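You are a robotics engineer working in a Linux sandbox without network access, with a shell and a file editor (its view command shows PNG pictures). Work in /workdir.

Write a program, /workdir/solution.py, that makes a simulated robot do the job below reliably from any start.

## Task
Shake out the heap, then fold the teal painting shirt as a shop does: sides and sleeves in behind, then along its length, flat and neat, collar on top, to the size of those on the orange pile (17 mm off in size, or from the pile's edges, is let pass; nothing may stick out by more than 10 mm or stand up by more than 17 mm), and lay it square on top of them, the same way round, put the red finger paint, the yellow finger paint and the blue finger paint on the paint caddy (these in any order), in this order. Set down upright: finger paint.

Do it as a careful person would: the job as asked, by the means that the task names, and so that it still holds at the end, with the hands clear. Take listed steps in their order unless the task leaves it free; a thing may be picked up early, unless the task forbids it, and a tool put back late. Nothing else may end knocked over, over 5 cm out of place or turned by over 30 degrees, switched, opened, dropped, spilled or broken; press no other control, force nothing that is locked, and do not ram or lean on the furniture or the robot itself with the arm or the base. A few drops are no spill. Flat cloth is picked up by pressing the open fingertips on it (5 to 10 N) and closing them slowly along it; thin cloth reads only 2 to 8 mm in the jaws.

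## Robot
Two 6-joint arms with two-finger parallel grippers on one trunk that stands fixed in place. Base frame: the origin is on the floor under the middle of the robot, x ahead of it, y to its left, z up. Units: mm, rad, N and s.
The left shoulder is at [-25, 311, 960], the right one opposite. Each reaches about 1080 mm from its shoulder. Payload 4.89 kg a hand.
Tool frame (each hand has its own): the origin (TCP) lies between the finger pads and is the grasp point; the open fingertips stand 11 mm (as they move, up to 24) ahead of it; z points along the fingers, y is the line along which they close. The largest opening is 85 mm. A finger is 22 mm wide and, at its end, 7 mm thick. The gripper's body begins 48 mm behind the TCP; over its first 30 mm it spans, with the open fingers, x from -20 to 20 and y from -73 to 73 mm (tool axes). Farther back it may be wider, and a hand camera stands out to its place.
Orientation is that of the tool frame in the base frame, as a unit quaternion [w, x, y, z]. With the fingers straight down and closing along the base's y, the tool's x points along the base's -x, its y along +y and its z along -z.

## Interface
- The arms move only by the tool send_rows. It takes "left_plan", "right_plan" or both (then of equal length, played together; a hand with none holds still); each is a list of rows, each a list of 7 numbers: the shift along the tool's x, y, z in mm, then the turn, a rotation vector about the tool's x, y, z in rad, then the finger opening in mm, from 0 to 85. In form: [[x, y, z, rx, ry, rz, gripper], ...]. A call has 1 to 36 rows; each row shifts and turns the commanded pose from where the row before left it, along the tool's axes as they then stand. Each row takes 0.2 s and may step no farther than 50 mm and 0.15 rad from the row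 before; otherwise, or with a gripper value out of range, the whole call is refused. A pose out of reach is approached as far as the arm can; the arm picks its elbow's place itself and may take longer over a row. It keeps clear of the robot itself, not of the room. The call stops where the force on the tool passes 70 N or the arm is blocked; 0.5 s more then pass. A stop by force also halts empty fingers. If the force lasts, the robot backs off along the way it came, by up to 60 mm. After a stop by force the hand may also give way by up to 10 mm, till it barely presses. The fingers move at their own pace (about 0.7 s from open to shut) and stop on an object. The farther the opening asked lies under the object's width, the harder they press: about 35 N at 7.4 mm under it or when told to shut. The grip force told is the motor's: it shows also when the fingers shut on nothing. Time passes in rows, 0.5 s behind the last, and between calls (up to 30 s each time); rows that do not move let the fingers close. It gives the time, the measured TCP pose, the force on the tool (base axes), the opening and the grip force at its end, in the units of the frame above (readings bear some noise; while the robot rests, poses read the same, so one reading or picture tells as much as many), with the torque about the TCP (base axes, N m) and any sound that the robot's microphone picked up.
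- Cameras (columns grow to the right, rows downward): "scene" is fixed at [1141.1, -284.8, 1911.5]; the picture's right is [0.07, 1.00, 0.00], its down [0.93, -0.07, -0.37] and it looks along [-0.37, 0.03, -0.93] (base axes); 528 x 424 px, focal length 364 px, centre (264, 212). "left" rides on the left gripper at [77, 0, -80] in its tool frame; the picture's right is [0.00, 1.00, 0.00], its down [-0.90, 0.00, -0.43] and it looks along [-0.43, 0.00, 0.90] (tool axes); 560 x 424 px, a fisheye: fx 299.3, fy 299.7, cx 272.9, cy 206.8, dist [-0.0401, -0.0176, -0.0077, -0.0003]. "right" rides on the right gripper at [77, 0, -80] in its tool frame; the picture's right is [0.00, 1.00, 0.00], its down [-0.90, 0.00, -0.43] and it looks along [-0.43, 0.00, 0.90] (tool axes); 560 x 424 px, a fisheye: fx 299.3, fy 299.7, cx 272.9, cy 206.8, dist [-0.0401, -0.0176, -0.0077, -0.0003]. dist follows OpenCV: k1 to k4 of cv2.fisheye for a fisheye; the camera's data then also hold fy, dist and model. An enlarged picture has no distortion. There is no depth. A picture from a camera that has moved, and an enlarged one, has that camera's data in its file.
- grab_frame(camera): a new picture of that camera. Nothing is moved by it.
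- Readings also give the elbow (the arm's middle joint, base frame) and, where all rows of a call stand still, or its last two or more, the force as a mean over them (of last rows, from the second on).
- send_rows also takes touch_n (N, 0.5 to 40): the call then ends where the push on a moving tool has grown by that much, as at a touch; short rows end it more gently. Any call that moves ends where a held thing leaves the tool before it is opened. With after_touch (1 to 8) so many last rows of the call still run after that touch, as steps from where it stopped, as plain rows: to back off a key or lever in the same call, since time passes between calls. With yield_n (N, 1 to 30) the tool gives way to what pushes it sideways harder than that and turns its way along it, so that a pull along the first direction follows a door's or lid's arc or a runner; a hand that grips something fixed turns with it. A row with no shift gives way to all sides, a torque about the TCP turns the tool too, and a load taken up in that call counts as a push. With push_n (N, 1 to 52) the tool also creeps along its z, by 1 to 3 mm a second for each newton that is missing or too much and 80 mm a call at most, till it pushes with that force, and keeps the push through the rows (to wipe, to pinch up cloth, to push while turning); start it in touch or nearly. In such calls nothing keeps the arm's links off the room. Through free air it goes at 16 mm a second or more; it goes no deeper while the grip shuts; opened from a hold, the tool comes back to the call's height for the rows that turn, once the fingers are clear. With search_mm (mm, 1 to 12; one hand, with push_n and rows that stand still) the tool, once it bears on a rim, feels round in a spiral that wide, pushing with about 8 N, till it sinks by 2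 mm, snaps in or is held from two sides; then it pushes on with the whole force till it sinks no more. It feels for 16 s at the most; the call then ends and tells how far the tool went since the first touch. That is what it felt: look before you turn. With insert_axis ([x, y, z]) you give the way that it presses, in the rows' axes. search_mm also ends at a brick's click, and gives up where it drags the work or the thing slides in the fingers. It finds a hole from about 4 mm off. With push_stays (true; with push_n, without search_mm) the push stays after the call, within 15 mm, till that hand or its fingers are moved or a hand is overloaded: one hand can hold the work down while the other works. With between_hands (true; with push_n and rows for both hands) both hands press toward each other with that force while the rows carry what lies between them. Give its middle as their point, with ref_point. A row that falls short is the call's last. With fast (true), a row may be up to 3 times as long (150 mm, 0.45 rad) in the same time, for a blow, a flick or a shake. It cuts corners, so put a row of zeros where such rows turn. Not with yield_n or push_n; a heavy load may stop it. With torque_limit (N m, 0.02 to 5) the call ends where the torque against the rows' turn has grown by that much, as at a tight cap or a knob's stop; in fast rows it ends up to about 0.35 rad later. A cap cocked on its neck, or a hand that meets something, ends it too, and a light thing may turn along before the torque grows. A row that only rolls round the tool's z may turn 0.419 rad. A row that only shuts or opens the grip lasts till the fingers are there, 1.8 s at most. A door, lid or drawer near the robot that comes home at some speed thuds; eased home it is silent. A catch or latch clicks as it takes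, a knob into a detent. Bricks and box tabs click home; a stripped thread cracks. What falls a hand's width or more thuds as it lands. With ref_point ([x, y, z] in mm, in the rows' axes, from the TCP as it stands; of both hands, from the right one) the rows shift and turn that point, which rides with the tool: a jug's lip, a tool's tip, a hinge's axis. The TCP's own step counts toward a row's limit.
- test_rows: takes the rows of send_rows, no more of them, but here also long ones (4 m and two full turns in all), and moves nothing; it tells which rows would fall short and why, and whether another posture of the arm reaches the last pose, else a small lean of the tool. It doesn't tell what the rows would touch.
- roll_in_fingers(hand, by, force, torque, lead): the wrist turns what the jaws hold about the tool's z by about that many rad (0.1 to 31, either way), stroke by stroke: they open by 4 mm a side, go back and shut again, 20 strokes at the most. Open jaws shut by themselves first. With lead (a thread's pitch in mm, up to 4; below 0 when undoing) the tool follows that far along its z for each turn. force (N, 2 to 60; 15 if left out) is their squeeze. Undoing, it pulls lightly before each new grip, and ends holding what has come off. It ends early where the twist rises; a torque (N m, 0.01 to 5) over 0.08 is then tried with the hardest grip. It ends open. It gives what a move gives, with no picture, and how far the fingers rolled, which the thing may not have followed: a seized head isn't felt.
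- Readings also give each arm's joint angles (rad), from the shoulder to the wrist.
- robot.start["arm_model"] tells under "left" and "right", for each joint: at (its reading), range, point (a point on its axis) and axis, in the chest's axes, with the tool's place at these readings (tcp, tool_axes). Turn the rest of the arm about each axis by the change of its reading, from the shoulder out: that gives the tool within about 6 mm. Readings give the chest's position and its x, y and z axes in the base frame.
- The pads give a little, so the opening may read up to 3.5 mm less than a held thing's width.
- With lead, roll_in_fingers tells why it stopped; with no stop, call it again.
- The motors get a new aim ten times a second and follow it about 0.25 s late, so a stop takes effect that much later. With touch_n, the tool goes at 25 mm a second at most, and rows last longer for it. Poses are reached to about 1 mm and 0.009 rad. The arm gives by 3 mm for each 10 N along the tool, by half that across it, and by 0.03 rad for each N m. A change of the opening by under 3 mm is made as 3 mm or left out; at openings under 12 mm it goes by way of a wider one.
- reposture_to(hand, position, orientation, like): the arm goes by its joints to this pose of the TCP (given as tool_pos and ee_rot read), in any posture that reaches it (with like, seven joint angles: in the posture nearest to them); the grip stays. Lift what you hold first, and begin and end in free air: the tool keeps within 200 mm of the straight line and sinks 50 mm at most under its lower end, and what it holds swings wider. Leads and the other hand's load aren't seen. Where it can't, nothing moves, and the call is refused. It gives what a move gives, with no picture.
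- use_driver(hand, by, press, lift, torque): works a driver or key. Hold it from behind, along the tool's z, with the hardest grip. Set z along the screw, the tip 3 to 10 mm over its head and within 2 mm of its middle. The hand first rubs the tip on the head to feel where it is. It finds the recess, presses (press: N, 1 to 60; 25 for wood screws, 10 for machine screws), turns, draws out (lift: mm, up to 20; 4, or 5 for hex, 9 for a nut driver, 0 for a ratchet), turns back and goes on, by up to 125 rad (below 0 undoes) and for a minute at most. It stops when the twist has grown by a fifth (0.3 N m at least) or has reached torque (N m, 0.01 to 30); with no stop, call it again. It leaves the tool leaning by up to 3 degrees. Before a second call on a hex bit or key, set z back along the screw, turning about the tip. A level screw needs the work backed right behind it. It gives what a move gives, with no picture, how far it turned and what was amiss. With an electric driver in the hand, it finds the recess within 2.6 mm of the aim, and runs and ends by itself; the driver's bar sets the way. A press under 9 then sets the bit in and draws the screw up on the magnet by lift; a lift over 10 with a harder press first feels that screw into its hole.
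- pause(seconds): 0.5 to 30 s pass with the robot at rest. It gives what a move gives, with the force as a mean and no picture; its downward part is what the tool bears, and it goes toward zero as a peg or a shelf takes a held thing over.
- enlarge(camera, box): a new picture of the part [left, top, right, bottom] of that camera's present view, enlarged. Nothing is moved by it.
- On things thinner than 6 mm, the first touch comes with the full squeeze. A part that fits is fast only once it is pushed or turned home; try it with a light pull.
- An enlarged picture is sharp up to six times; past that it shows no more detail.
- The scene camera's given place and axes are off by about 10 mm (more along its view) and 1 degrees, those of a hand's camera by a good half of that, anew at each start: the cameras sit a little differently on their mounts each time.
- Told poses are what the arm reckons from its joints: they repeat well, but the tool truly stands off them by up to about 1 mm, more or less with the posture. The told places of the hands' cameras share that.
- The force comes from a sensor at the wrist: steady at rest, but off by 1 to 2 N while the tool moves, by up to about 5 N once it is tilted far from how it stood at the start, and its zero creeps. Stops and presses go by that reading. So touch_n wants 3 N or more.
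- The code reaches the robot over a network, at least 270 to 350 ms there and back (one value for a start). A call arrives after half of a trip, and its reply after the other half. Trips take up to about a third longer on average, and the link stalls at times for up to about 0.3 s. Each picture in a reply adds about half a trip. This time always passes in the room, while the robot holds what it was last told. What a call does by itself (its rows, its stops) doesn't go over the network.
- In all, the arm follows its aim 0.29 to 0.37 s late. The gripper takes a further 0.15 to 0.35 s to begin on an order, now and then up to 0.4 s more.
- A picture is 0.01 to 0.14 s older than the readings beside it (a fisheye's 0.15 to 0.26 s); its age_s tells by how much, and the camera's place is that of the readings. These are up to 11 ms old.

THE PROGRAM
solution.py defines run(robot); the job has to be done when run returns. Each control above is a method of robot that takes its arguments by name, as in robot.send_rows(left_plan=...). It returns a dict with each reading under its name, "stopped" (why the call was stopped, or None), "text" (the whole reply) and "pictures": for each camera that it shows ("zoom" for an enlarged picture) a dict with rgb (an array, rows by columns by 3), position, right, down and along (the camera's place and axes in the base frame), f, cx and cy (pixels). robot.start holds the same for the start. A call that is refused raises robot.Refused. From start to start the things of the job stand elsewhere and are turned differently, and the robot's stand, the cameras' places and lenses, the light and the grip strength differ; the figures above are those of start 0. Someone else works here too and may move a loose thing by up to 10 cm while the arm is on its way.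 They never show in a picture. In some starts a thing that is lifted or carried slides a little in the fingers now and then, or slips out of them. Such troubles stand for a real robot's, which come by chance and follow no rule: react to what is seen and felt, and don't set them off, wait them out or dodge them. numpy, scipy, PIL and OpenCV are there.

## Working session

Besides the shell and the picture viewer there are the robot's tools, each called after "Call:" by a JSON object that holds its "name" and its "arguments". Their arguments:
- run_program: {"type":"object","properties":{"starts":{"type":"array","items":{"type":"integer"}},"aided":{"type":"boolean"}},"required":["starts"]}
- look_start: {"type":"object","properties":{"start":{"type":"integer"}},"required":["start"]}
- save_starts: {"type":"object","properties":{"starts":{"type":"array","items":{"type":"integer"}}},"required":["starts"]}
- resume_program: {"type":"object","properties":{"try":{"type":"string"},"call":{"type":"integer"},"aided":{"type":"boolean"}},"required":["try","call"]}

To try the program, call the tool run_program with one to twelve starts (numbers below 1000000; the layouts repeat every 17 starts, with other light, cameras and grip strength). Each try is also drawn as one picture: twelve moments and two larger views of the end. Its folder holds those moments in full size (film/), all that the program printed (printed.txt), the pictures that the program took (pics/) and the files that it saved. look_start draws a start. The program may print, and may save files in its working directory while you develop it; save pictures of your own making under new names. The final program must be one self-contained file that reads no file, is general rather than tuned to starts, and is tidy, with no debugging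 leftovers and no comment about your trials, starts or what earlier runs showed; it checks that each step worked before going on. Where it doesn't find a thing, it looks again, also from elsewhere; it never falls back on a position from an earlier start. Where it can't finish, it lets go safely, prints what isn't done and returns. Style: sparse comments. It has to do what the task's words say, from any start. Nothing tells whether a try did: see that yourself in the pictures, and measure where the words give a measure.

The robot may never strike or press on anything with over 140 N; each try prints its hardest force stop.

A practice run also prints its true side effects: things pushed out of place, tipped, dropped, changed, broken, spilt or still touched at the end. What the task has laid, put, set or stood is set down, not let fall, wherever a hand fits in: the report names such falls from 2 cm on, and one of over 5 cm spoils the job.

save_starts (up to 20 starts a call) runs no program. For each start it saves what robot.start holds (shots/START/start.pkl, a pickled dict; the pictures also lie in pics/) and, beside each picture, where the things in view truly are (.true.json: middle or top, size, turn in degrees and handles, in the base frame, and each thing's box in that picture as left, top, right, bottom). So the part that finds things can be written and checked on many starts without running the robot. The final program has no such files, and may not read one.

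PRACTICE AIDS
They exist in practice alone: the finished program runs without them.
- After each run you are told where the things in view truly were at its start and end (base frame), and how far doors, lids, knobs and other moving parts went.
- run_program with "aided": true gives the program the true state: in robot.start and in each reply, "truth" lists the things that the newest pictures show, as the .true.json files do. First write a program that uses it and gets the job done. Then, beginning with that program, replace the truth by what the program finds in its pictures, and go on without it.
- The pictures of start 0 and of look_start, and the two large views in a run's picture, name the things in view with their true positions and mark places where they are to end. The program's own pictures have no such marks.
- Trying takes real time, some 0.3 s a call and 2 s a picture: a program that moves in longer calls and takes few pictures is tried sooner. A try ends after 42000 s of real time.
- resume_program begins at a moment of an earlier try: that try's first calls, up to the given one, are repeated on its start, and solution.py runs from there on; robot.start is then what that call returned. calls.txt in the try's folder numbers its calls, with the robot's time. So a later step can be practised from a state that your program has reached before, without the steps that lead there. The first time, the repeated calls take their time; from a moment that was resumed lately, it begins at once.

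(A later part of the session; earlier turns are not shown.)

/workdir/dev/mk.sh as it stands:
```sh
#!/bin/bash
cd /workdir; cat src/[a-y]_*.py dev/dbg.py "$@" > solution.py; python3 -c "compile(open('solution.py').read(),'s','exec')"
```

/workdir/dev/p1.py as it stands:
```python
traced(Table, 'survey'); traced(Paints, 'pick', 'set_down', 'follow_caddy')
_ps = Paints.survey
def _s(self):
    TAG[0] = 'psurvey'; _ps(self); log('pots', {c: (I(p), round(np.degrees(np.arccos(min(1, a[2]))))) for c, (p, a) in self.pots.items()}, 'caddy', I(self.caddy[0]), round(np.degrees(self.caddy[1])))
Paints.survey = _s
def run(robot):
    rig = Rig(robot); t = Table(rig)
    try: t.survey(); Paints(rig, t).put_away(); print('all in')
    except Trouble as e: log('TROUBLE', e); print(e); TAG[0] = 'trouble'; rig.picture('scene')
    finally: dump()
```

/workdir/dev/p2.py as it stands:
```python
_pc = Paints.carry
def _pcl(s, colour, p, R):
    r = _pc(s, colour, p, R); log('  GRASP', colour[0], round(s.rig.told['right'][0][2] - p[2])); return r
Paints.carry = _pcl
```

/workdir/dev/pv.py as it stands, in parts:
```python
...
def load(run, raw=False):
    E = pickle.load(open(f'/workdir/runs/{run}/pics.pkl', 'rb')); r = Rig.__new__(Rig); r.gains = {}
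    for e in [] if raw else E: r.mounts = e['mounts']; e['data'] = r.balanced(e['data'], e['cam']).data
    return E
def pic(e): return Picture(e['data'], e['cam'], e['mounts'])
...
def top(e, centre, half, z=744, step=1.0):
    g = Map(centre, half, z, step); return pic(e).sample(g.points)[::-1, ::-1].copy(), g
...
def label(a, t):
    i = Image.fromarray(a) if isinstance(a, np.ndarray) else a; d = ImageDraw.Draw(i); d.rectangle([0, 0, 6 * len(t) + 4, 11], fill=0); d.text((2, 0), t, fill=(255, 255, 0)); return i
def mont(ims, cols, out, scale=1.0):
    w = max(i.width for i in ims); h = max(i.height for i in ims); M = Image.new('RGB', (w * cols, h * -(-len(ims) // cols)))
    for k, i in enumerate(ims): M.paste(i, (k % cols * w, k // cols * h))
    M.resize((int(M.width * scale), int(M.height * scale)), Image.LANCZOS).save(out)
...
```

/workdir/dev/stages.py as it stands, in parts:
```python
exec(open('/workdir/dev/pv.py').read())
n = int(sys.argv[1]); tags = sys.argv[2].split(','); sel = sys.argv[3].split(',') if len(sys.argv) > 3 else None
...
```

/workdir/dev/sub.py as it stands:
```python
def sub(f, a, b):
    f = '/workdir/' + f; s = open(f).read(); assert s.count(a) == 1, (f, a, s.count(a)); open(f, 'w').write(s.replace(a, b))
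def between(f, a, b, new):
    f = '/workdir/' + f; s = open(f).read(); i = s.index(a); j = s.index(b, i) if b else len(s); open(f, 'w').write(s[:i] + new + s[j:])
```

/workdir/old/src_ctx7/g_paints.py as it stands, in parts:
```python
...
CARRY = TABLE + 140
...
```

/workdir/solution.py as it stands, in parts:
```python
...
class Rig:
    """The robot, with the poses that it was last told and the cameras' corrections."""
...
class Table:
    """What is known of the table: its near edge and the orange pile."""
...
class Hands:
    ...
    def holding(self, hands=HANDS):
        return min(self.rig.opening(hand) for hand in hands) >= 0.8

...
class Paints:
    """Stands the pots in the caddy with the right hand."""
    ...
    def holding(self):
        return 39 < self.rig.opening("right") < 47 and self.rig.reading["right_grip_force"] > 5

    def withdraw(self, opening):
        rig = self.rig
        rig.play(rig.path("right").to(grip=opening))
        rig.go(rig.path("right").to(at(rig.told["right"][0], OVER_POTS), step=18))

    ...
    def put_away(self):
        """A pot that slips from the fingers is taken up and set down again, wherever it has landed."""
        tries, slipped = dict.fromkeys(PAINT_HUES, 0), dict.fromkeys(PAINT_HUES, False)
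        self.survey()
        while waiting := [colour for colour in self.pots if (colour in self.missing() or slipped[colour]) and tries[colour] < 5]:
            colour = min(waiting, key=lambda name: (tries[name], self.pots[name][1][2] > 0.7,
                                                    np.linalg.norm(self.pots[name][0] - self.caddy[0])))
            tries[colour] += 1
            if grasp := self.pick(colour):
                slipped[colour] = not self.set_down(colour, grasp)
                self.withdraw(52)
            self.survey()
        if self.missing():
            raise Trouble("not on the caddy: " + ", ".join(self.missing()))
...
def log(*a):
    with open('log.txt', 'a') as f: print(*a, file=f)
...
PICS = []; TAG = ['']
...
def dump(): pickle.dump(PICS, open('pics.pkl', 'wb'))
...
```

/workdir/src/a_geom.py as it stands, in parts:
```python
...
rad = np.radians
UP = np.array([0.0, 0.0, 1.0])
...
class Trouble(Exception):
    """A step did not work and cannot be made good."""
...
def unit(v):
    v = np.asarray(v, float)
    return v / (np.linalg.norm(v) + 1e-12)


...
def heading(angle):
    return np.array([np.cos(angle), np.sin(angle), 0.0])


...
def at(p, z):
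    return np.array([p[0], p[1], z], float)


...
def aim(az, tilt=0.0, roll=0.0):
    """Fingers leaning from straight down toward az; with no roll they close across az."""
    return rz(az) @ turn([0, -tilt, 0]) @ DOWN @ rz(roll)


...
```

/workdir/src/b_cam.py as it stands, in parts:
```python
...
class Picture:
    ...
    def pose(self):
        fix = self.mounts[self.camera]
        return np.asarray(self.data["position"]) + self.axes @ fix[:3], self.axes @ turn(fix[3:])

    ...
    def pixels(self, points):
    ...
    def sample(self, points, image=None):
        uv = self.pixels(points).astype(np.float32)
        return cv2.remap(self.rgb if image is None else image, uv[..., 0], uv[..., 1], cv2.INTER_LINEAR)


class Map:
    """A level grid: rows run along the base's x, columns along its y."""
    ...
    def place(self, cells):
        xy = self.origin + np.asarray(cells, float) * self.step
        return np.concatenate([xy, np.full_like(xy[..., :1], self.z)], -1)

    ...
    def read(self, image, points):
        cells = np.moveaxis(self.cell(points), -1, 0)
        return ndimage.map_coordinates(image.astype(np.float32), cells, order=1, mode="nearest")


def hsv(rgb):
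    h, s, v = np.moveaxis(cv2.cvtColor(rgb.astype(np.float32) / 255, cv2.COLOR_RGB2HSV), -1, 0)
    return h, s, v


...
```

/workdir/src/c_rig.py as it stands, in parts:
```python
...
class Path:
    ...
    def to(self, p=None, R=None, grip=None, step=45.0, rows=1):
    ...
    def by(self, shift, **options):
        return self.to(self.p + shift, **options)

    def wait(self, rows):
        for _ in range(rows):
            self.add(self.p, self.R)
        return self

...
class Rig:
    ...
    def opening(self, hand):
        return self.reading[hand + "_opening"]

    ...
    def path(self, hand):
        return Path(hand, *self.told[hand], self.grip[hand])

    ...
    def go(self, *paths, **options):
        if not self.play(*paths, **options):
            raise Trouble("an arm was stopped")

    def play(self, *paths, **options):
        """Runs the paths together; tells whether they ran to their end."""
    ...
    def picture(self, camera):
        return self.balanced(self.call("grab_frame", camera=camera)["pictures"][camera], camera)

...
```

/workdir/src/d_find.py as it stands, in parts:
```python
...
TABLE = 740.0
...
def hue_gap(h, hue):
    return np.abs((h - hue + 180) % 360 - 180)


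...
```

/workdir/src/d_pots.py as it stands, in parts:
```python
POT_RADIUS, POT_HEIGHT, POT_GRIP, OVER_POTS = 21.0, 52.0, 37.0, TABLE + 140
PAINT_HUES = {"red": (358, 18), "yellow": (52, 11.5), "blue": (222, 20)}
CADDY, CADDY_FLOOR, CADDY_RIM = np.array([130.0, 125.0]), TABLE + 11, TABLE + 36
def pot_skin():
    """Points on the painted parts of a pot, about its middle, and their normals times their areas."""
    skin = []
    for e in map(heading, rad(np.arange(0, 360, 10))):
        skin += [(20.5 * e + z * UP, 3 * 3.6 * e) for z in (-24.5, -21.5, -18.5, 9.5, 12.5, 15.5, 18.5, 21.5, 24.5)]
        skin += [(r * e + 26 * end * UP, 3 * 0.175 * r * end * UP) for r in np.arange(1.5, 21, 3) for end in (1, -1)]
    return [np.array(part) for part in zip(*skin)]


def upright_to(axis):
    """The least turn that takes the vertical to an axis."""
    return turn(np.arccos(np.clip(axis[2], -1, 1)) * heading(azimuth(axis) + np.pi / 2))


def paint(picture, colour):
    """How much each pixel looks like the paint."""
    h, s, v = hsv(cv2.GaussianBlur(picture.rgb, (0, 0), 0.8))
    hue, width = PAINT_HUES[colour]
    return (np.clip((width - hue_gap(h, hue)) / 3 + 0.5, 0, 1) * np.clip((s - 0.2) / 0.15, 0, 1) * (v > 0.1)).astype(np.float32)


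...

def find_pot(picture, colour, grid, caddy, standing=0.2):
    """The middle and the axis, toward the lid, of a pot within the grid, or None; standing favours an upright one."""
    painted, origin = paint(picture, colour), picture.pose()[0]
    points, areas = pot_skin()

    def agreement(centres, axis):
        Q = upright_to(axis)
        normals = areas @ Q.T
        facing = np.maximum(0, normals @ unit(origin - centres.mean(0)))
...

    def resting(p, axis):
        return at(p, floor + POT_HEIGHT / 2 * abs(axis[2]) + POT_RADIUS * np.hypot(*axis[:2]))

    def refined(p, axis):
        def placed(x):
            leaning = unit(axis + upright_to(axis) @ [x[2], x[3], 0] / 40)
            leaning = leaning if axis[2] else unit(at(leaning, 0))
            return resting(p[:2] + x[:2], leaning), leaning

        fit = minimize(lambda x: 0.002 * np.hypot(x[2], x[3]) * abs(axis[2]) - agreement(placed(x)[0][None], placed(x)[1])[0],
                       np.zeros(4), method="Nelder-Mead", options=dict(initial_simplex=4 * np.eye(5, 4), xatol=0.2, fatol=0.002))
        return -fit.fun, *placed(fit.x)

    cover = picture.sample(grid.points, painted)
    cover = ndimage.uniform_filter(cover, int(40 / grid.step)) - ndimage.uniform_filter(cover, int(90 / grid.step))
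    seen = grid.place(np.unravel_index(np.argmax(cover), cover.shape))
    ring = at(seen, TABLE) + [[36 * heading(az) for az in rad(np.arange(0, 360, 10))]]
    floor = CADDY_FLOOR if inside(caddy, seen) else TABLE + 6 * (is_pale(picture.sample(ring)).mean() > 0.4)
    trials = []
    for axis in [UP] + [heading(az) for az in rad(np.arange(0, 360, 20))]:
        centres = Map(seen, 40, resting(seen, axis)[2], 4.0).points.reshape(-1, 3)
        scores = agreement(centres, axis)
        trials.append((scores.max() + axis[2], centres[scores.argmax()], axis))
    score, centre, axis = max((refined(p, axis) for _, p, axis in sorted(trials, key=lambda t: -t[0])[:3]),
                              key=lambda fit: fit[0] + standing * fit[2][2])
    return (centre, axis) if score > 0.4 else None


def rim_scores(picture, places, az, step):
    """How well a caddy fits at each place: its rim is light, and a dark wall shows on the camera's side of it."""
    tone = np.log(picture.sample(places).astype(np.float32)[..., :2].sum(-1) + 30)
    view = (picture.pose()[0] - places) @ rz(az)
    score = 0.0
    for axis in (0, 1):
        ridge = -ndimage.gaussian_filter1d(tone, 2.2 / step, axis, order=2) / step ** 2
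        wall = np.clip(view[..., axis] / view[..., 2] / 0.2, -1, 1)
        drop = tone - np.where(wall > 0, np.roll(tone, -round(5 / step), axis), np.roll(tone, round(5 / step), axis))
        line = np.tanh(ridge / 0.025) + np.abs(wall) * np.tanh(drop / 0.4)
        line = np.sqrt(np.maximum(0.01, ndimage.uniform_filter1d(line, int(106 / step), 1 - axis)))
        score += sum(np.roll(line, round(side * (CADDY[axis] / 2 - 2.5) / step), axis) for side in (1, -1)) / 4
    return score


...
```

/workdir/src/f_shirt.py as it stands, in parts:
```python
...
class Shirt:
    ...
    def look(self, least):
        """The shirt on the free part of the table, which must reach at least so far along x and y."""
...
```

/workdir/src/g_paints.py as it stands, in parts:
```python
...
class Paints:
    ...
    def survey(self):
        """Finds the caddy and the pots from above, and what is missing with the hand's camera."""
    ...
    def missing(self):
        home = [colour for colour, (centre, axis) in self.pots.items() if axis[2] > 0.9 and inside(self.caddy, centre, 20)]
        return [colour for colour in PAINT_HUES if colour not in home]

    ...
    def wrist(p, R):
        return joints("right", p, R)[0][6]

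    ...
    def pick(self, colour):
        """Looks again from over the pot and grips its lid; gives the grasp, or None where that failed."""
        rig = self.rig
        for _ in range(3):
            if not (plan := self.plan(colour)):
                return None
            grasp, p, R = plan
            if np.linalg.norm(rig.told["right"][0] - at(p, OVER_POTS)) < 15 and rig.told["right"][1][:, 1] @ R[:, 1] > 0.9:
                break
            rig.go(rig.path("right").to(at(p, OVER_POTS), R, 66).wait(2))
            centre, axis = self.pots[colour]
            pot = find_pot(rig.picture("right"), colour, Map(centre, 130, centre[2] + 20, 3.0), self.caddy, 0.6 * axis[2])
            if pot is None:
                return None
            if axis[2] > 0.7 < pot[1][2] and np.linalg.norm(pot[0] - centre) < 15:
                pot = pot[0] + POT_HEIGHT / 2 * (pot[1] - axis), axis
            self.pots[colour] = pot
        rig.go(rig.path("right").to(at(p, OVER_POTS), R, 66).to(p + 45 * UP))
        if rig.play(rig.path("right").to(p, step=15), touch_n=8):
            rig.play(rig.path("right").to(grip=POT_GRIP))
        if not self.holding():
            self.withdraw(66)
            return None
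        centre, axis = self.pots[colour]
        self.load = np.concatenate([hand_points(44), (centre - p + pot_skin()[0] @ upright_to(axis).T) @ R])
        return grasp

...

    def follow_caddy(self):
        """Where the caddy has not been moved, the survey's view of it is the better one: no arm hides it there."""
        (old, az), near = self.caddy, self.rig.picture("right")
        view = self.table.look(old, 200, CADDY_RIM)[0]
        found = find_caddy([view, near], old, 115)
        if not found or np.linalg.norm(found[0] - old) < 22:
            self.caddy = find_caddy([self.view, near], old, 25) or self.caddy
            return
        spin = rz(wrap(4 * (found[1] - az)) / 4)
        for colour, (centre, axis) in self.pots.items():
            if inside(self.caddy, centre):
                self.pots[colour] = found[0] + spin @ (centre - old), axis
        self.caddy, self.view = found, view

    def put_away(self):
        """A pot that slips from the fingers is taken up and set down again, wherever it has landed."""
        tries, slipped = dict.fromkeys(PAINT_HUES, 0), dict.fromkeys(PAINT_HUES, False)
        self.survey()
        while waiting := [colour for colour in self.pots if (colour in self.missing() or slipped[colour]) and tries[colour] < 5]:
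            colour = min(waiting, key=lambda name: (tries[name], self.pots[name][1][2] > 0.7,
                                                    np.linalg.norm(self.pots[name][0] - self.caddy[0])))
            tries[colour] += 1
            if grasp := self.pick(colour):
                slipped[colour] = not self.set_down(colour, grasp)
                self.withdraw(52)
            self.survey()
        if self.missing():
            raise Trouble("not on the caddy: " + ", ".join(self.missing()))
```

```bash
cd /workdir && sed -i '27s/$/; return True/' dev/hook.py && python3 - <<'P'
import sys; sys.argv=['x']
exec(open('/workdir/dev/pv.py').read())
E=load('044_start353')
S=[e for e in E if e['tag']=='psurvey'][-4:]
ims=[]
for e in S:
    g=Map([1007,-499],110,800,0.6); p=pic(e); rgb=p.sample(g.points); pt=p.sample(g.points,paint(p,'blue'))
    ims.append(np.concatenate([rgb,np.repeat((pt*255).astype(np.uint8)[...,None],3,2)],0))
    h,s,v=hsv(p.sample(Map([998,-534],12,800,2).points)); print(e['cam'],e['n'],h.mean(),s.mean(),v.mean(), p.pixels(np.array([[998,-534,800.]])))
Image.fromarray(np.concatenate(ims,1)).save('pics/b353.png')
print([ (t['name'],t['centre'],t.get('tilt')) for t in S[1]['truth'] if 'paint' in t['name']])
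P
grep pots runs/044_start353/log.txt
```

```text
scene 47 29.303541 0.66241795 0.2824619 [[318.26947143 126.95802032]]
scene 61 215.04964 0.27057397 0.56179196 [[318.26947143 126.95802032]]
right 63 87.03636 0.43522695 0.14387256 [[370.04475458 270.36043243]]
right 65 215.26744 0.24459499 0.52657956 [[359.05699488 144.04569525]]
[('teal painting shirt', [854.0, 490.0, 772.0], None), ('finger paint', [1014.0, -451.0, 778.0], 4), ('paint caddy', [1007.0, -499.0, 759.0], 4), ('finger paint', [1049.0, -510.0, 773.0], 4), ('finger paint', [998.0, -534.0, 774.0], 4), ('paint board', [861.0, -440.0, 743.0], 0), ('folded painting shirt', [883.0, 233.0, 771.0], 0), ('folded painting shirt', [897.0, 229.0, 750.0], 0)]
pots {'red': ([809, -415, 773], 2), 'yellow': ([839, -496, 772], 0), 'blue': ([758, -478, 773], 2)} caddy [1001, -486, 776] 119
pots {'red': ([809, -415, 773], 2), 'yellow': ([1051, -510, 777], 0), 'blue': ([758, -478, 772], 1)} caddy [1001, -485, 776] 119
pots {'red': ([1016, -450, 777], 1), 'yellow': ([1051, -508, 777], 0), 'blue': ([758, -478, 772], 1)} caddy [1001, -483, 776] 120
pots {'red': ([1016, -450, 777], 1), 'yellow': ([1051, -508, 777], 0)} caddy [1009, -497, 776] 120
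```

View /workdir/pics/b353.png

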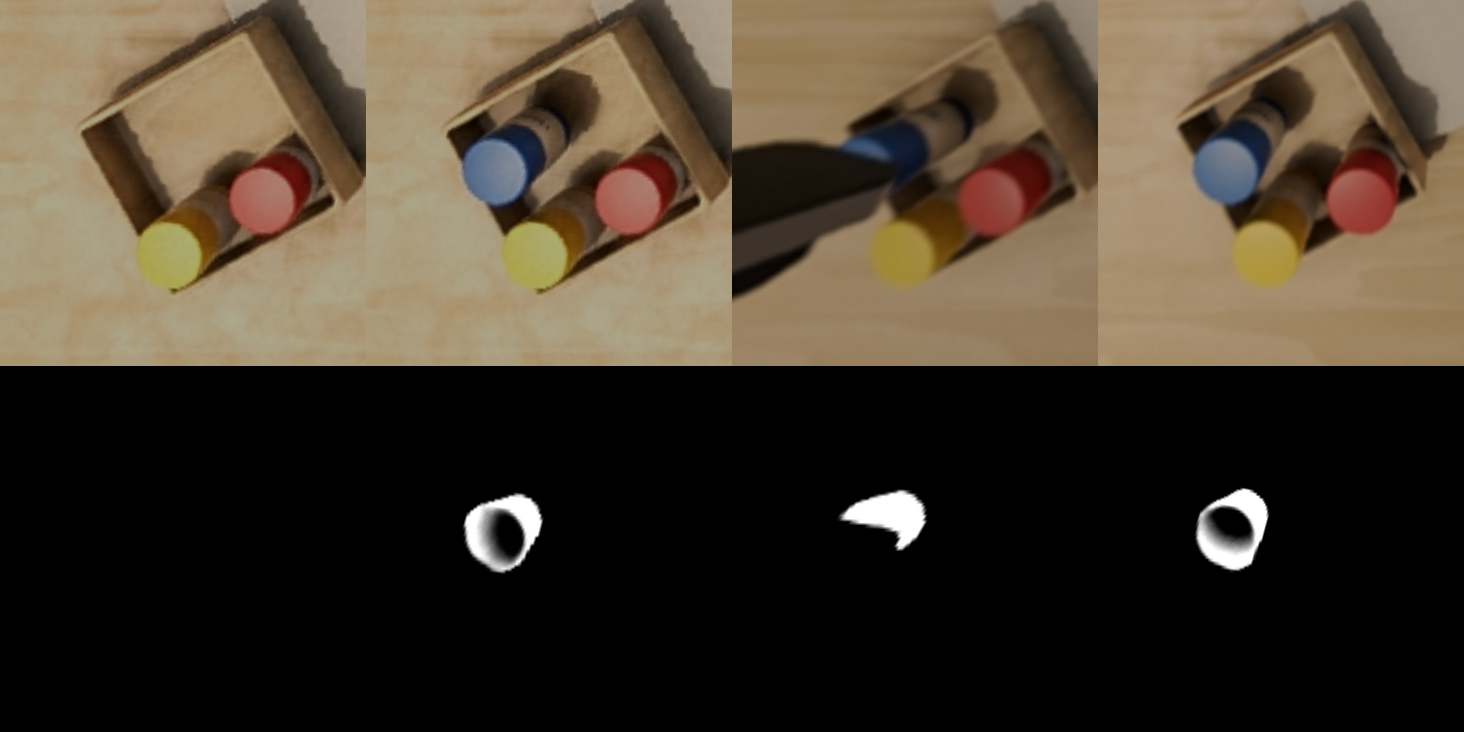

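```bash
cd /workdir && cat > dev/tp3.py <<'E'
"""Pot finder on the stored survey pictures, old and new paint()."""
import sys; sys.argv=['x']
exec(open('/workdir/dev/pv.py').read())
import re, inspect
from multiprocessing import Pool
src=open('/workdir/src/d_pots.py').read()
exec(src[src.index('def find_pot'):src.index('def rim_scores')].replace('return (centre, axis) if score > 0.4 else None','return centre, axis, score'))
old=paint
def new(picture, colour):
    h, s, v = hsv(cv2.GaussianBlur(picture.rgb, (0, 0), 0.8))
    hue, width = PAINT_HUES[colour]
    like = np.clip((width - hue_gap(h, hue)) / 3 + 0.5, 0, 1) * np.clip((s - 0.2) / 0.15, 0, 1) * (v > 0.1)
    return np.maximum(like, ndimage.binary_erosion(ndimage.binary_fill_holes(like > 0.3), iterations=2)).astype(np.float32)
def one(r):
    out=[]
    try: E=load(r)
    except Exception: return out
    S=[e for e in E if e['tag']=='psurvey' and e['zoom'] and e['truth']]
    for e in S[:1]+S[-1:]:
        T=[t for t in e['truth'] if t['name']=='finger paint']; C=[t for t in e['truth'] if 'caddy' in t['name']]
        if len(T)<3 or not C: continue
        caddy=(np.array(C[0]['centre']),rad(C[0]['yaw'])); g=Map(caddy[0]-[80,0,0],[310,330],TABLE+45,3.0)
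        for c in PAINT_HUES:
            row=[r,e['n'],c]
            for f in (old,new):
                globals()['paint']=f; p,a,sc=find_pot(pic(e),c,g,caddy); t=min(T,key=lambda t:np.linalg.norm(p-t['centre']))
                row+=[round(sc,2),round(np.linalg.norm(p-t['centre'])),round(abs(np.degrees(np.arccos(min(1,a[2])))-t['tilt']))]
            out.append(row)
    return out
R=[d.split('/')[-1] for d in sorted(glob.glob('/workdir/runs/03[456]_*')+glob.glob('/workdir/runs/044_*')+glob.glob('/workdir/runs/024_*'))]
with Pool(2) as P: rows=[x for o in P.map(one,R) for x in o]
A=np.array([r[3:] for r in rows],float); print(len(rows), A.mean(0).round(2), A.min(0), A.max(0))
for r in rows:
    if min(r[3],r[6])<0.6 or max(r[4],r[7])>10 or max(r[5],r[8])>14: print(*r)
E
time python3 dev/tp3.py
```

```text
336 [1.02 3.1  2.04 1.03 3.5  2.07] [-0.01  0.    0.    0.05  0.    0.  ] [ 1.17  9.   13.    1.28 77.   13.  ]
034_start276 133 blue 0.44 4 4 0.56 4 4
034_start285 130 blue 0.58 8 3 0.91 7 3
035_start296 133 blue 0.08 6 5 0.13 8 9
035_start305 138 blue 0.34 4 0 0.42 4 1
035_start313 127 blue 0.47 6 5 0.53 7 6
036_start327 136 blue 0.31 3 0 0.94 3 2
036_start353 144 yellow 0.81 5 3 1.05 77 1
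036_start353 144 blue -0.01 5 1 0.05 5 2
044_start353 61 yellow 0.81 5 4 1.28 64 4
044_start353 61 blue 0.19 9 1 0.86 8 3
real	2m4.766s
user	3m20.613s
sys	0m42.914s
```

```bash
cd /workdir && python3 - <<'P'
import sys; sys.argv=['x']
exec(open('/workdir/dev/pv.py').read())
ims=[]
for r in ('035_start296','035_start305','036_start353','034_start276','035_start313'):
    E=load(r); e=[e for e in E if e['tag']=='psurvey' and e['zoom']][-1]; p=pic(e)
    C=[t for t in e['truth'] if 'caddy' in t['name']][0]
    g=Map(np.array(C['centre'])-[20,0,0],100,800,0.8); rgb=p.sample(g.points); pt=p.sample(g.points,paint(p,'blue'))
    ims.append(np.concatenate([rgb,np.repeat((pt*255).astype(np.uint8)[...,None],3,2)],0))
    for t in e['truth']:
        if t['name'] in ('finger paint','paint board'):
            c=p.sample(Map(t['centre'],10,t['foot_top_z'][1],2).points).reshape(-1,3).mean(0); print(r,t['name'][-5:],c.round(),np.round([x.item() for x in hsv(c.astype(np.uint8)[None,None])],2))
Image.fromarray(np.concatenate(ims,1)).save('pics/b353.png')
P
```

```text
035_start296 paint [178. 103.  94.] [5.71 0.47 0.7 ]
035_start296 paint [191. 166.  87.] [45.58  0.55  0.75]
035_start296 paint [109. 129. 147.] [210.     0.26   0.58]
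035_start296 board [175. 161. 142.] [34.55  0.19  0.69]
035_start305 paint [181. 110. 102.] [6.   0.44 0.71]
035_start305 paint [194. 170.  95.] [45.6   0.52  0.76]
035_start305 paint [107. 127. 152.] [213.33   0.3    0.59]
035_start305 board [128. 118. 104.] [36.   0.2  0.5]
036_start353 paint [170. 105.  92.] [10.63  0.46  0.67]
036_start353 paint [170. 165.  89.] [56.34  0.48  0.67]
036_start353 paint [114. 127. 146.] [215.63   0.22   0.57]
036_start353 board [171. 157. 139.] [35.62  0.19  0.67]
034_start276 paint [178.  96.  91.] [3.45 0.49 0.69]
034_start276 paint [198. 175. 107.] [45.    0.46  0.78]
034_start276 paint [104. 126. 155.] [214.62   0.34   0.61]
034_start276 board [174. 162. 147.] [33.33  0.16  0.68]
035_start313 paint [177.  97.  89.] [5.52 0.49 0.69]
035_start313 paint [191. 166.  78.] [46.73  0.59  0.75]
035_start313 paint [ 97. 121. 146.] [210.61   0.34   0.57]
035_start313 board [173. 161. 141.] [36.36  0.19  0.68]
```

View /workdir/pics/b353.png

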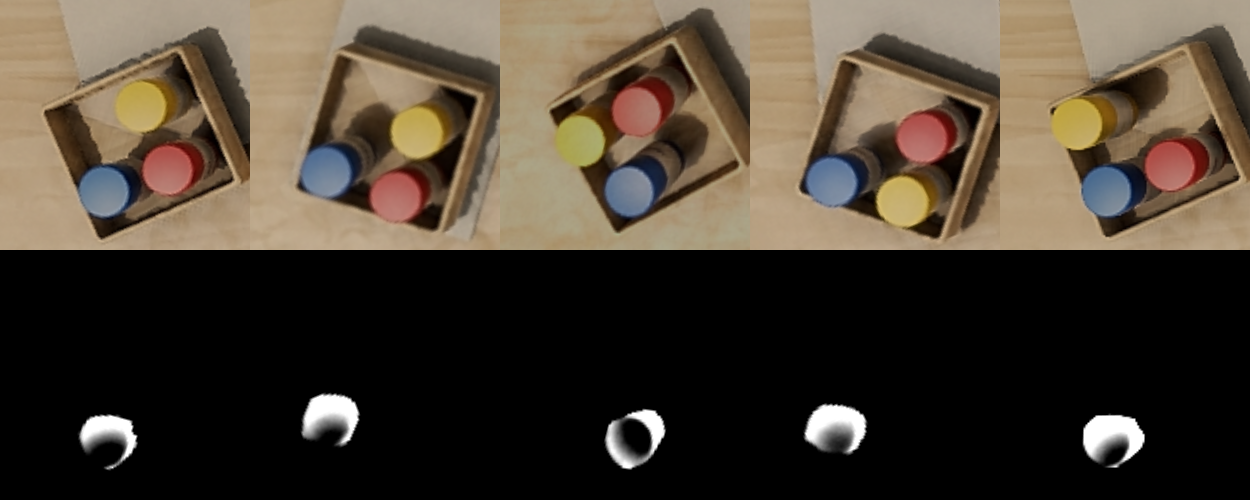

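```bash
cd /workdir && python3 - <<'P'
exec(open('/workdir/dev/sub.py').read())
between('dev/tp3.py', "    like = np.clip((width", "def one", """    palest = 0.2 - 0.16 * (v > 0.4) * (colour == "blue")
    return (np.clip((width - hue_gap(h, hue)) / 3 + 0.5, 0, 1) * np.clip((s - palest) / 0.15, 0, 1) * (v > 0.1)).astype(np.float32)
""")
sub('dev/tp3.py', 'for c in PAINT_HUES:', 'for c in ["blue"]:')
P
python3 dev/tp3.py
```

```text
112 [0.91 3.4  2.05 1.01 3.09 2.09] [-0.01  1.    0.    0.75  0.    0.  ] [ 1.1  9.  13.   1.1  8.  12. ]
034_start276 133 blue 0.44 4 4 0.96 4 3
034_start285 130 blue 0.58 8 3 0.97 6 4
035_start296 133 blue 0.08 6 5 0.8 2 1
035_start305 138 blue 0.34 4 0 0.92 1 3
035_start313 127 blue 0.47 6 5 0.95 3 1
036_start327 136 blue 0.31 3 0 0.98 3 1
036_start353 144 blue -0.01 5 1 0.81 5 3
044_start353 61 blue 0.19 9 1 0.87 7 3
```

```bash
cd /workdir && python3 - <<'P'
exec(open('/workdir/dev/sub.py').read())
sub('src/d_pots.py', """    return (np.clip((width - hue_gap(h, hue)) / 3 + 0.5, 0, 1) * np.clip((s - 0.2) / 0.15, 0, 1) * (v > 0.1)).astype(np.float32)""",
"""    # Glare pales a blue lid the most.
    palest = 0.2 - 0.16 * (v > 0.4) * (colour == "blue")
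    return (np.clip((width - hue_gap(h, hue)) / 3 + 0.5, 0, 1) * np.clip((s - palest) / 0.15, 0, 1) * (v > 0.1)).astype(np.float32)""")
import sys; sys.argv=['x']
exec(open('/workdir/dev/pv.py').read())
E=load('044_start524'); M={k: v.round(5).tolist() for k,v in E[-1]['mounts'].items()}; print(E[-1]['told']['right'][0], E[-1]['told']['left'][0])
x,y,_=E[-1]['told']['right'][0]
open('dev/r524.py','w').write(f'''
def run(robot):
    log(robot.start['text']); log([(t['name'], t['centre'], t.get('tilt')) for t in robot.start.get('truth', [])])
    rig = Rig(robot); rig.mounts.update({{k: np.array(v) for k, v in {M}.items()}})
    t = Table(rig); t.edge, t.right = {x+70:.0f}, {y+480:.0f}; TAG[0] = 'start'; rig.picture('right')
    log([(q['name'], q['centre'], q.get('tilt')) for q in PICS[-1]['truth']])
    try:
        P = Paints(rig, t); log('holding', P.holding())
        if not P.holding(): P.withdraw(52); P.put_away(); print('all in')
    except Trouble as e: log('TROUBLE', e); print(e); TAG[0] = 'trouble'; rig.picture('scene')
    finally: dump()
''')
P
dev/mk.sh dev/p1.py dev/p2.py dev/r524.py; sed -i 's/tries, slipped = dict.fromkeys(PAINT_HUES, 0), dict.fromkeys(PAINT_HUES, False)/tries, slipped = dict.fromkeys(PAINT_HUES, 0), dict(red=True, yellow=False, blue=True)/' solution.py; grep -c "red=True" solution.py
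```

```text
[ 522.         -534.34527197  960.        ] [492.          75.65472803 960.        ]
1
```

Call:
{"name": "resume_program", "arguments": {"try": "043_start524", "call": 100, "aided": true}}

```text
start 524: the program ran to its end; ended at 279 s after 2 calls; force stops 0; side effects: paint tub blue tipped; paint tub red is still touched; paint tub blue was dropped, not set down; finger paint was let fall 8 cm into its place; picture: runs/045_start524/film.png
truly, at the start (base frame, mm): teal painting shirt middle [787.0, 341.0, 772.0], its own corners (two of the hem, then the upper outer ends) [[703.0, 322.0, 742.0], [779.0, 344.0, 741.0], [839.0, 243.0, 741.0], [728.0, 412.0, 741.0]], the middle of its top edge [878.0, 316.0, 742.0], 21% lying open; finger paint middle [757.0, -604.0, 772.0], turned 29.0 degrees; paint caddy middle [925.0, -622.0, 761.0], turned -106.0 degrees; finger paint middle [756.0, -699.0, 772.0], turned -81.0 degrees; finger paint middle [683.0, -666.0, 772.0], turned -81.0 degrees; paint board middle [794.0, -650.0, 743.0], turned -81.0 degrees
truly, at the end (base frame, mm): teal painting shirt middle [880.0, 72.0, 799.0], its own corners (two of the hem, then the upper outer ends) [[935.0, 107.0, 804.0], [954.0, 36.0, 798.0], [931.0, 113.0, 812.0], [928.0, 14.0, 805.0]], the middle of its top edge [974.0, 37.0, 783.0], 26% lying open; finger paint middle [945.0, -657.0, 832.0], turned 39.0 degrees; paint caddy middle [927.0, -622.0, 761.0], turned -105.0 degrees; finger paint middle [960.0, -602.0, 777.0], turned -63.0 degrees; finger paint middle [785.0, -698.0, 766.0], turned -43.0 degrees; paint board middle [794.0, -650.0, 743.0], turned -81.0 degrees; folded painting shirt middle [885.0, 71.0, 771.0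], turned -105.0 degrees
```

```bash
cd /workdir && cut -c1-900 runs/045_start524/log.txt | grep -v "^left_\|chest"; ls runs/045_start524 runs/045_start524/pics runs/045_start524/film | head -40 | tr '\n' ' '
```

```text
time: 278.3
right_tool_pos: [945.8, -657.3, 880.0]
right_ee_rot: [0.088, 0.853, -0.491, 0.154]
right_force: [-0.2, -0.2, 0.0]
right_mean force: [0.51, -0.17, -0.17]
right_wrist_torque: [0.05, 0.03, 0.03]
right_opening: 40.0
right_grip_force: 20.2
right_joint angles: [-0.349, 1.059, 0.0, 0.74, 2.079, 1.794, -2.478]
right_elbow: [410.9, -540.0, 1168.0]
right joints allow a turn about the tool's z of: [5.411, -0.524]
[('teal painting shirt', [880.0, 72.0, 799.0], None), ('finger paint', [945.0, -657.0, 832.0], 1), ('paint caddy', [927.0, -622.0, 761.0], 0), ('finger paint', [960.0, -602.0, 777.0], 0), ('finger paint', [785.0, -698.0, 766.0], 87), ('paint board', [794.0, -650.0, 743.0], 0), ('folded painting shirt', [885.0, 71.0, 771.0], 0)]
1 grab r1 t=None  T[935,107,804][954,36,798][931,113,812][928,14,805][974,37,783] 0.26 825
[('teal painting shirt', [880.0, 72.0, 799.0], None), ('finger paint', [945.0, -657.0, 832.0], 1), ('paint caddy', [927.0, -622.0, 761.0], 0), ('finger paint', [960.0, -602.0, 777.0], 0), ('finger paint', [785.0, -698.0, 766.0], 87), ('paint board', [794.0, -650.0, 743.0], 0), ('folded painting shirt', [885.0, 71.0, 771.0], 0)]
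holding True
runs/045_start524: calls.txt film film.png log.txt pics pics.pkl printed.txt solution.py  runs/045_start524/film: 00_0s.png 01_21s.png 02_37s.png 03_58s.png 04_78s.png 05_101s.png 06_126s.png 07_157s.png 08_187s.png 09_222s.png 10_264s.png 11_279s.png  runs/045_start524/pics: 133_scene.json 133_scene.png 134_right.json 134_right.png 
```

View /workdir/runs/045_start524/film.png

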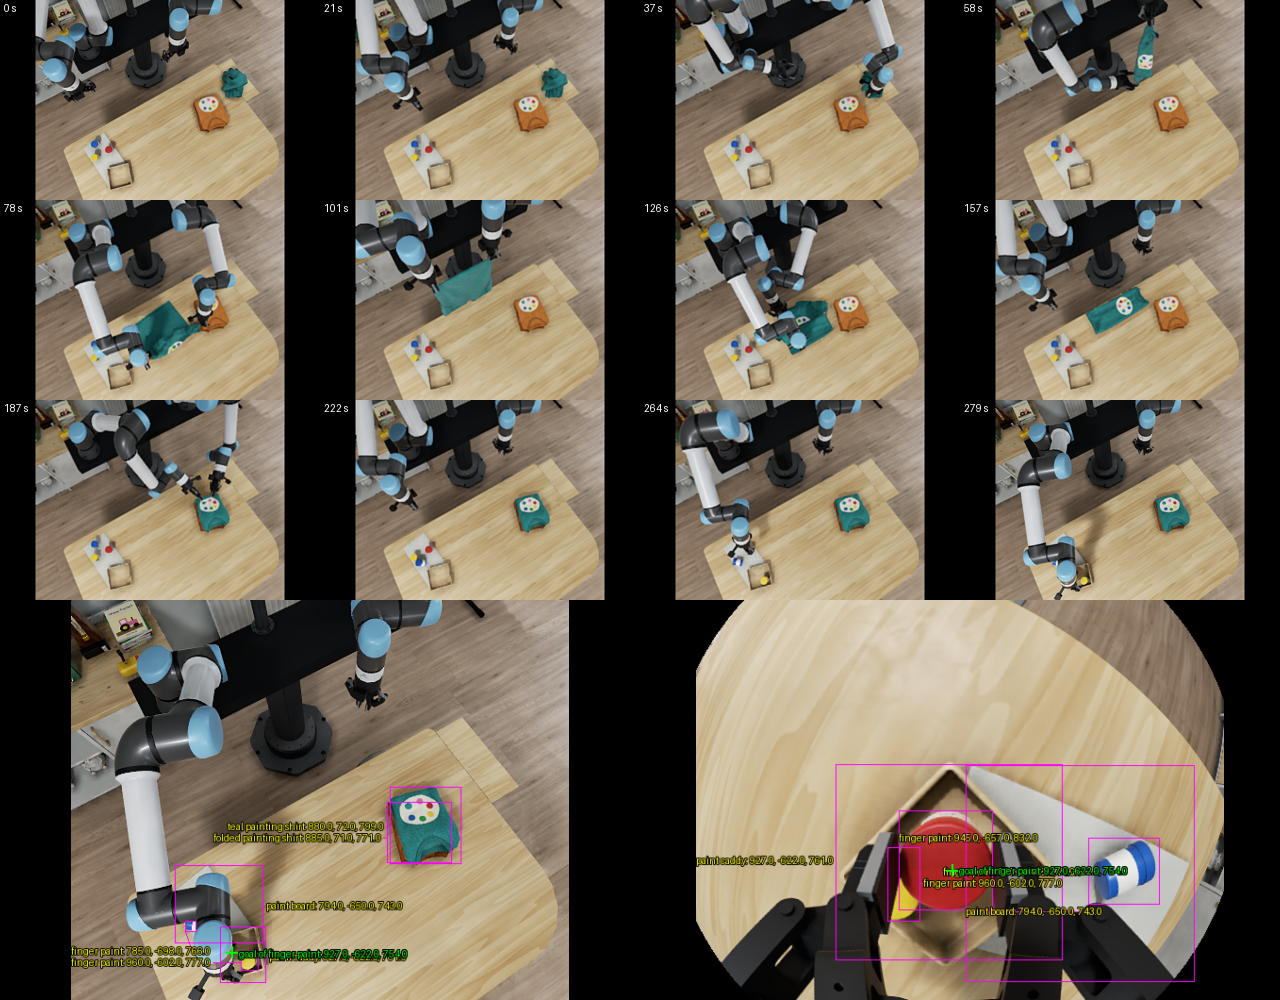

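```bash
cd /workdir
cp old/src_043/g_paints.py src/g_paints.py; sed -i 's/\bOVER_POTS\b/CARRY/g' src/*.py; python3 - <<'P'
exec(open('/workdir/dev/sub.py').read())
f='src/d_pots.py'
sub(f, '37.0, TABLE + 140', '37.0, TABLE + 144')
between(f, 'def find_pot(', '    def resting', '''def agreement(picture, painted, centres, axis):
    """How well the paint in a picture agrees with a pot at each of the centres."""
    points, normals = POT_SKIN @ upright_to(axis).T
    facing = np.maximum(0, normals @ unit(picture.pose()[0] - centres.mean(0)))
    # Paint in the shade often doesn't show, so missing it costs little there.
    lit = np.clip(normals[:, 2] / np.linalg.norm(normals, axis=1), 0.15, 1)
    seen = picture.sample(centres[:, None] + points, painted)
    return (seen - lit * (1 - seen)) @ facing / (np.pi * POT_RADIUS ** 2)


def find_pot(picture, colour, grid, caddy, standing=0.2):
    """The middle and the axis, toward the lid, of a pot within the grid, or None; standing favours an upright one."""
    painted = paint(picture, colour)

''')
sub(f, "    return [np.array(part) for part in zip(*skin)]\n", "    return np.array(skin).swapaxes(0, 1)\n\n\nPOT_SKIN = pot_skin()\n")
between(f, '        fit = minimize(lambda x: 0.002', '        return -fit.fun', '''        def misfit(x):
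            centre, leaning = placed(x)
            return 0.002 * np.hypot(x[2], x[3]) * abs(axis[2]) - agreement(picture, painted, centre[None], leaning)[0]

        fit = minimize(misfit, np.zeros(4), method="Nelder-Mead", options=dict(initial_simplex=4 * np.eye(5, 4), xatol=0.2, fatol=0.002))
''')
sub(f, 'scores = agreement(centres, axis)', 'scores = agreement(picture, painted, centres, axis)')
sub(f, 'def rim_scores', '''def lid_height(picture, colour, near):
    """The height of the level lid of a pot that is held at or under a place."""
    ring = np.array([heading(az) for az in rad(np.arange(0, 360, 10))])
    places = np.concatenate([Map(near, 12, z, 2.0).points.reshape(-1, 3) for z in near[2] + np.arange(-30, 7, 2)])[:, None]
    painted = paint(picture, colour)
    # The pot's side shows beyond the lid's near edge.
    side = 18 * UP * (ring @ (picture.pose()[0] - near) > POT_RADIUS)[:, None]
    within = picture.sample(places + (POT_RADIUS - 2) * ring, painted) + picture.sample(places + (POT_RADIUS - 2) * ring - side, painted)
    beyond = picture.sample(places + (POT_RADIUS + 2) * ring - side, painted)
    return places[np.argmax((within - 2 * beyond).sum(1)), 0, 2]


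def rim_scores''')
P
cat > dev/tl.py <<'E'
"""lid_height on the stored pictures of held pots."""
import sys; sys.argv=['x']
exec(open('/workdir/dev/pv.py').read())
from multiprocessing import Pool
def one(r):
    out=[]
    try: E=load(r)
    except Exception: return out
    for e in E:
        if e['tag'] not in ('follow_caddy','start') or e['cam']!='right' or not e['truth']: continue
        p,R=e['told']['right']; T=min((t for t in e['truth'] if t['name']=='finger paint'),key=lambda t:np.linalg.norm(p-t['centre']))
        P=pic(e); top=np.array(T['centre'])+26*UP
        c=max(PAINT_HUES,key=lambda c:P.sample(Map(top,10,top[2],2).points,paint(P,c)).mean())
        z=lid_height(P,c,p); out.append((r[-3:],e['n'],c,round(z-top[2]),round(p[2]-top[2]),round(np.degrees(np.arcsin(R[2,0]))),T['tilt'],cv2.resize(P.rgb[150:400,170:390],None,fx=.7,fy=.7)))
    return out
R=[d.split('/')[-1] for d in sorted(glob.glob('/workdir/runs/03[456]_*')+glob.glob('/workdir/runs/04[45]_*'))]
with Pool(2) as P: rows=[x for o in P.map(one,R) for x in o]
A=np.array([r[3] for r in rows]); print(len(A),A.mean().round(1),A.std().round(1),np.percentile(A,[0,5,50,95,100]))
for t in sorted({r[5]//10 for r in rows}): B=np.array([r[3] for r in rows if r[5]//10==t]); print(t*10,len(B),B.mean().round(1),B.std().round(1),end=' | ')
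bad=[r for r in rows if abs(r[3])>6 or r[4]>10][-16:]
for r in bad: print(*r[:7])
mont([label(r[7],f'{r[0]} {r[3]}') for r in bad],8,'/workdir/pics/lid.png',1.0)
E
time python3 dev/tl.py
```

```text
134 -3.7 3.5 [-23.    -8.35  -3.     0.35   5.  ]
-50 1 0.0 0.0 | -40 3 -5.0 1.4 | -30 8 -1.8 1.2 | -20 33 -2.5 2.3 | -10 11 -3.5 2.5 | 0 7 -7.3 6.9 | 10 20 -5.0 3.8 | 20 27 -4.6 2.3 | 30 17 -2.1 2.9 | 40 6 -3.0 2.2 | 60 1 -15.0 0.0 | 284 106 red -8 0 20 0
293 119 yellow -10 -4 0 0
296 127 yellow -12 -2 10 0
302 120 yellow -8 0 20 0
305 132 yellow -23 -3 0 0
313 121 yellow -7 -1 -10 0
319 121 yellow -7 1 -20 0
323 138 yellow -8 0 -10 0
327 97 blue -7 -1 10 0
333 96 blue -10 2 20 0
333 111 yellow -8 0 10 0
338 128 yellow -9 -1 10 2
353 94 blue -7 -1 30 0
353 121 yellow -15 -3 60 2
275 46 blue -7 -1 20 0
524 2 red -6 22 20 1
real	0m5.583s
user	0m7.654s
sys	0m2.211s
```

View /workdir/pics/lid.png

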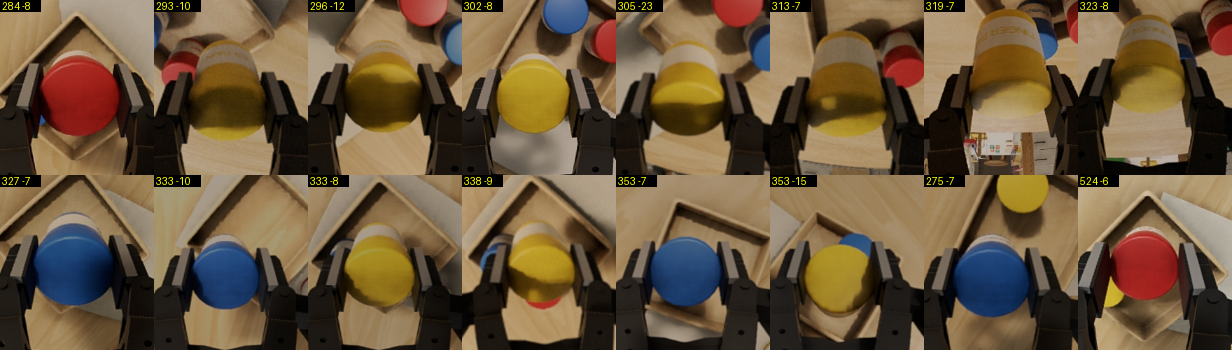

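```bash
cd /workdir && python3 - <<'P'
exec(open('/workdir/dev/sub.py').read())
f='src/g_paints.py'
between(f, "        if not self.holding():\n            rig.play(rig.path(\"right\").to(grip=66))", '    def follow_caddy', '''        gripped = self.holding()
        if not gripped:
            rig.play(rig.path("right").to(grip=66))
        rig.play(rig.path("right").to(at(rig.told["right"][0], CARRY), step=25))
        return grasp if gripped else None

    def holding(self):
        return POT_GRIP < self.rig.opening("right") < 47 and self.rig.reading["right_grip_force"] > 5

    def stands(self, colour, place):
        """A touch well above the place is the caddy's rim, unless the pot has slid down in the fingers."""
        p = self.rig.told["right"][0]
        return p[2] < place[2] + 15 or lid_height(self.rig.picture("right"), colour, p) < CADDY_FLOOR + POT_HEIGHT + 9

    def set_down(self, colour, grasp):
        """Looks again from over the caddy and lowers the pot until it stands; tells whether it was held till then."""
        rig, avoid = self.rig, []
        for _ in range(6):
            if not self.holding():
                return False
            here = rig.told["right"]
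            places = self.places(colour, grasp, avoid) or self.places(colour, grasp)
            if not places:
                raise Trouble(f"there is no place for the {colour} paint")
            _, p, R = min(places, key=lambda item: item[0] + 3 * abs(self.wrist(*item[1:]) - self.wrist(*here)))
            if np.linalg.norm(here[0] - at(p, CARRY)) > 15:
                rig.play(rig.path("right").to(at(p, CARRY), R, step=30).wait(2))
                self.follow_caddy()
                continue
            for inward in (0.0, 0.3):
                spot = p + inward * at(self.caddy[0] - p, 0)
                if rig.play(rig.path("right").to(at(spot, CARRY), R).to(spot + 68 * UP)):
                    rig.play(rig.path("right").to(spot - 8 * UP, step=10), touch_n=4)
                held = self.holding()
                if not held or self.stands(colour, p):
                    rig.play(rig.path("right").to(grip=52))
                    rig.go(rig.path("right").by(40 * UP, step=15).to(at(spot, CARRY)))
                    return held
                rig.play(rig.path("right").to(at(spot, CARRY)))
            avoid.append(p)
        raise Trouble(f"the {colour} paint could not be set down")

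''')
between(f, '    def put_away', None, '''    def put_away(self):
        """A pot that slips from the fingers is taken up and set down again, wherever it has landed."""
        tries, slipped = dict.fromkeys(PAINT_HUES, 0), dict.fromkeys(PAINT_HUES, False)
        self.survey()
        while waiting := [colour for colour in self.pots if (colour in self.missing() or slipped[colour]) and tries[colour] < 5]:
            colour = min(waiting, key=lambda name: (tries[name], self.pots[name][1][2] > 0.7, self.pots[name][0][0]))
            tries[colour] += 1
            if grasp := self.pick(colour):
                slipped[colour] = not self.set_down(colour, grasp)
            self.survey()
        if self.missing():
            raise Trouble("not on the caddy: " + ", ".join(self.missing()))
''')
sub('dev/r524.py', "        if not P.holding(): P.withdraw(52); P.put_away(); print('all in')",
"""        P.caddy = np.array([927, -622, 776.]), rad(75); P.view = t.look(P.caddy[0], 200)[0]
        P.pots = dict(yellow=(np.array([960, -602, 777.]), UP), red=(np.array([757, -604, 772.]), UP))
        P.set_down('red', (rad(20), 0 if rig.told['right'][1][2, 0] * aim(0, 0.3)[2, 0] > 0 else np.pi, 0.0)); P.put_away(); print('all in')""")
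P
dev/mk.sh dev/p1.py dev/r524.py
```

```text
(no output)
```

Call:
{"name": "resume_program", "arguments": {"try": "043_start524", "call": 100, "aided": true}}

```text
start 524: the program ran to its end; ended at 360 s after 37 calls; force stops 0; side effects: paint tub red tipped; paint tub red was dropped, not set down; finger paint was let fall 5 cm into its place; picture: runs/046_start524/film.png
truly, at the start (base frame, mm): teal painting shirt middle [787.0, 341.0, 772.0], its own corners (two of the hem, then the upper outer ends) [[703.0, 322.0, 742.0], [779.0, 344.0, 741.0], [839.0, 243.0, 741.0], [728.0, 412.0, 741.0]], the middle of its top edge [878.0, 316.0, 742.0], 21% lying open; finger paint middle [757.0, -604.0, 772.0], turned 29.0 degrees; paint caddy middle [925.0, -622.0, 761.0], turned -106.0 degrees; finger paint middle [756.0, -699.0, 772.0], turned -81.0 degrees; finger paint middle [683.0, -666.0, 772.0], turned -81.0 degrees; paint board middle [794.0, -650.0, 743.0], turned -81.0 degrees
truly, at the end (base frame, mm): teal painting shirt middle [880.0, 72.0, 799.0], its own corners (two of the hem, then the upper outer ends) [[935.0, 107.0, 804.0], [954.0, 36.0, 798.0], [931.0, 113.0, 812.0], [928.0, 14.0, 805.0]], the middle of its top edge [974.0, 37.0, 783.0], 26% lying open; finger paint middle [913.0, -612.0, 771.0], turned 31.0 degrees; paint caddy middle [927.0, -622.0, 761.0], turned -105.0 degrees; finger paint middle [960.0, -602.0, 777.0], turned -63.0 degrees; finger paint middle [947.0, -662.0, 777.0], turned -11.0 degrees; paint board middle [794.0, -650.0, 743.0], turned -81.0 degrees; folded painting shirt middle [885.0, 71.0, 771.0], turned -105.0 degrees
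not on the caddy: red
```

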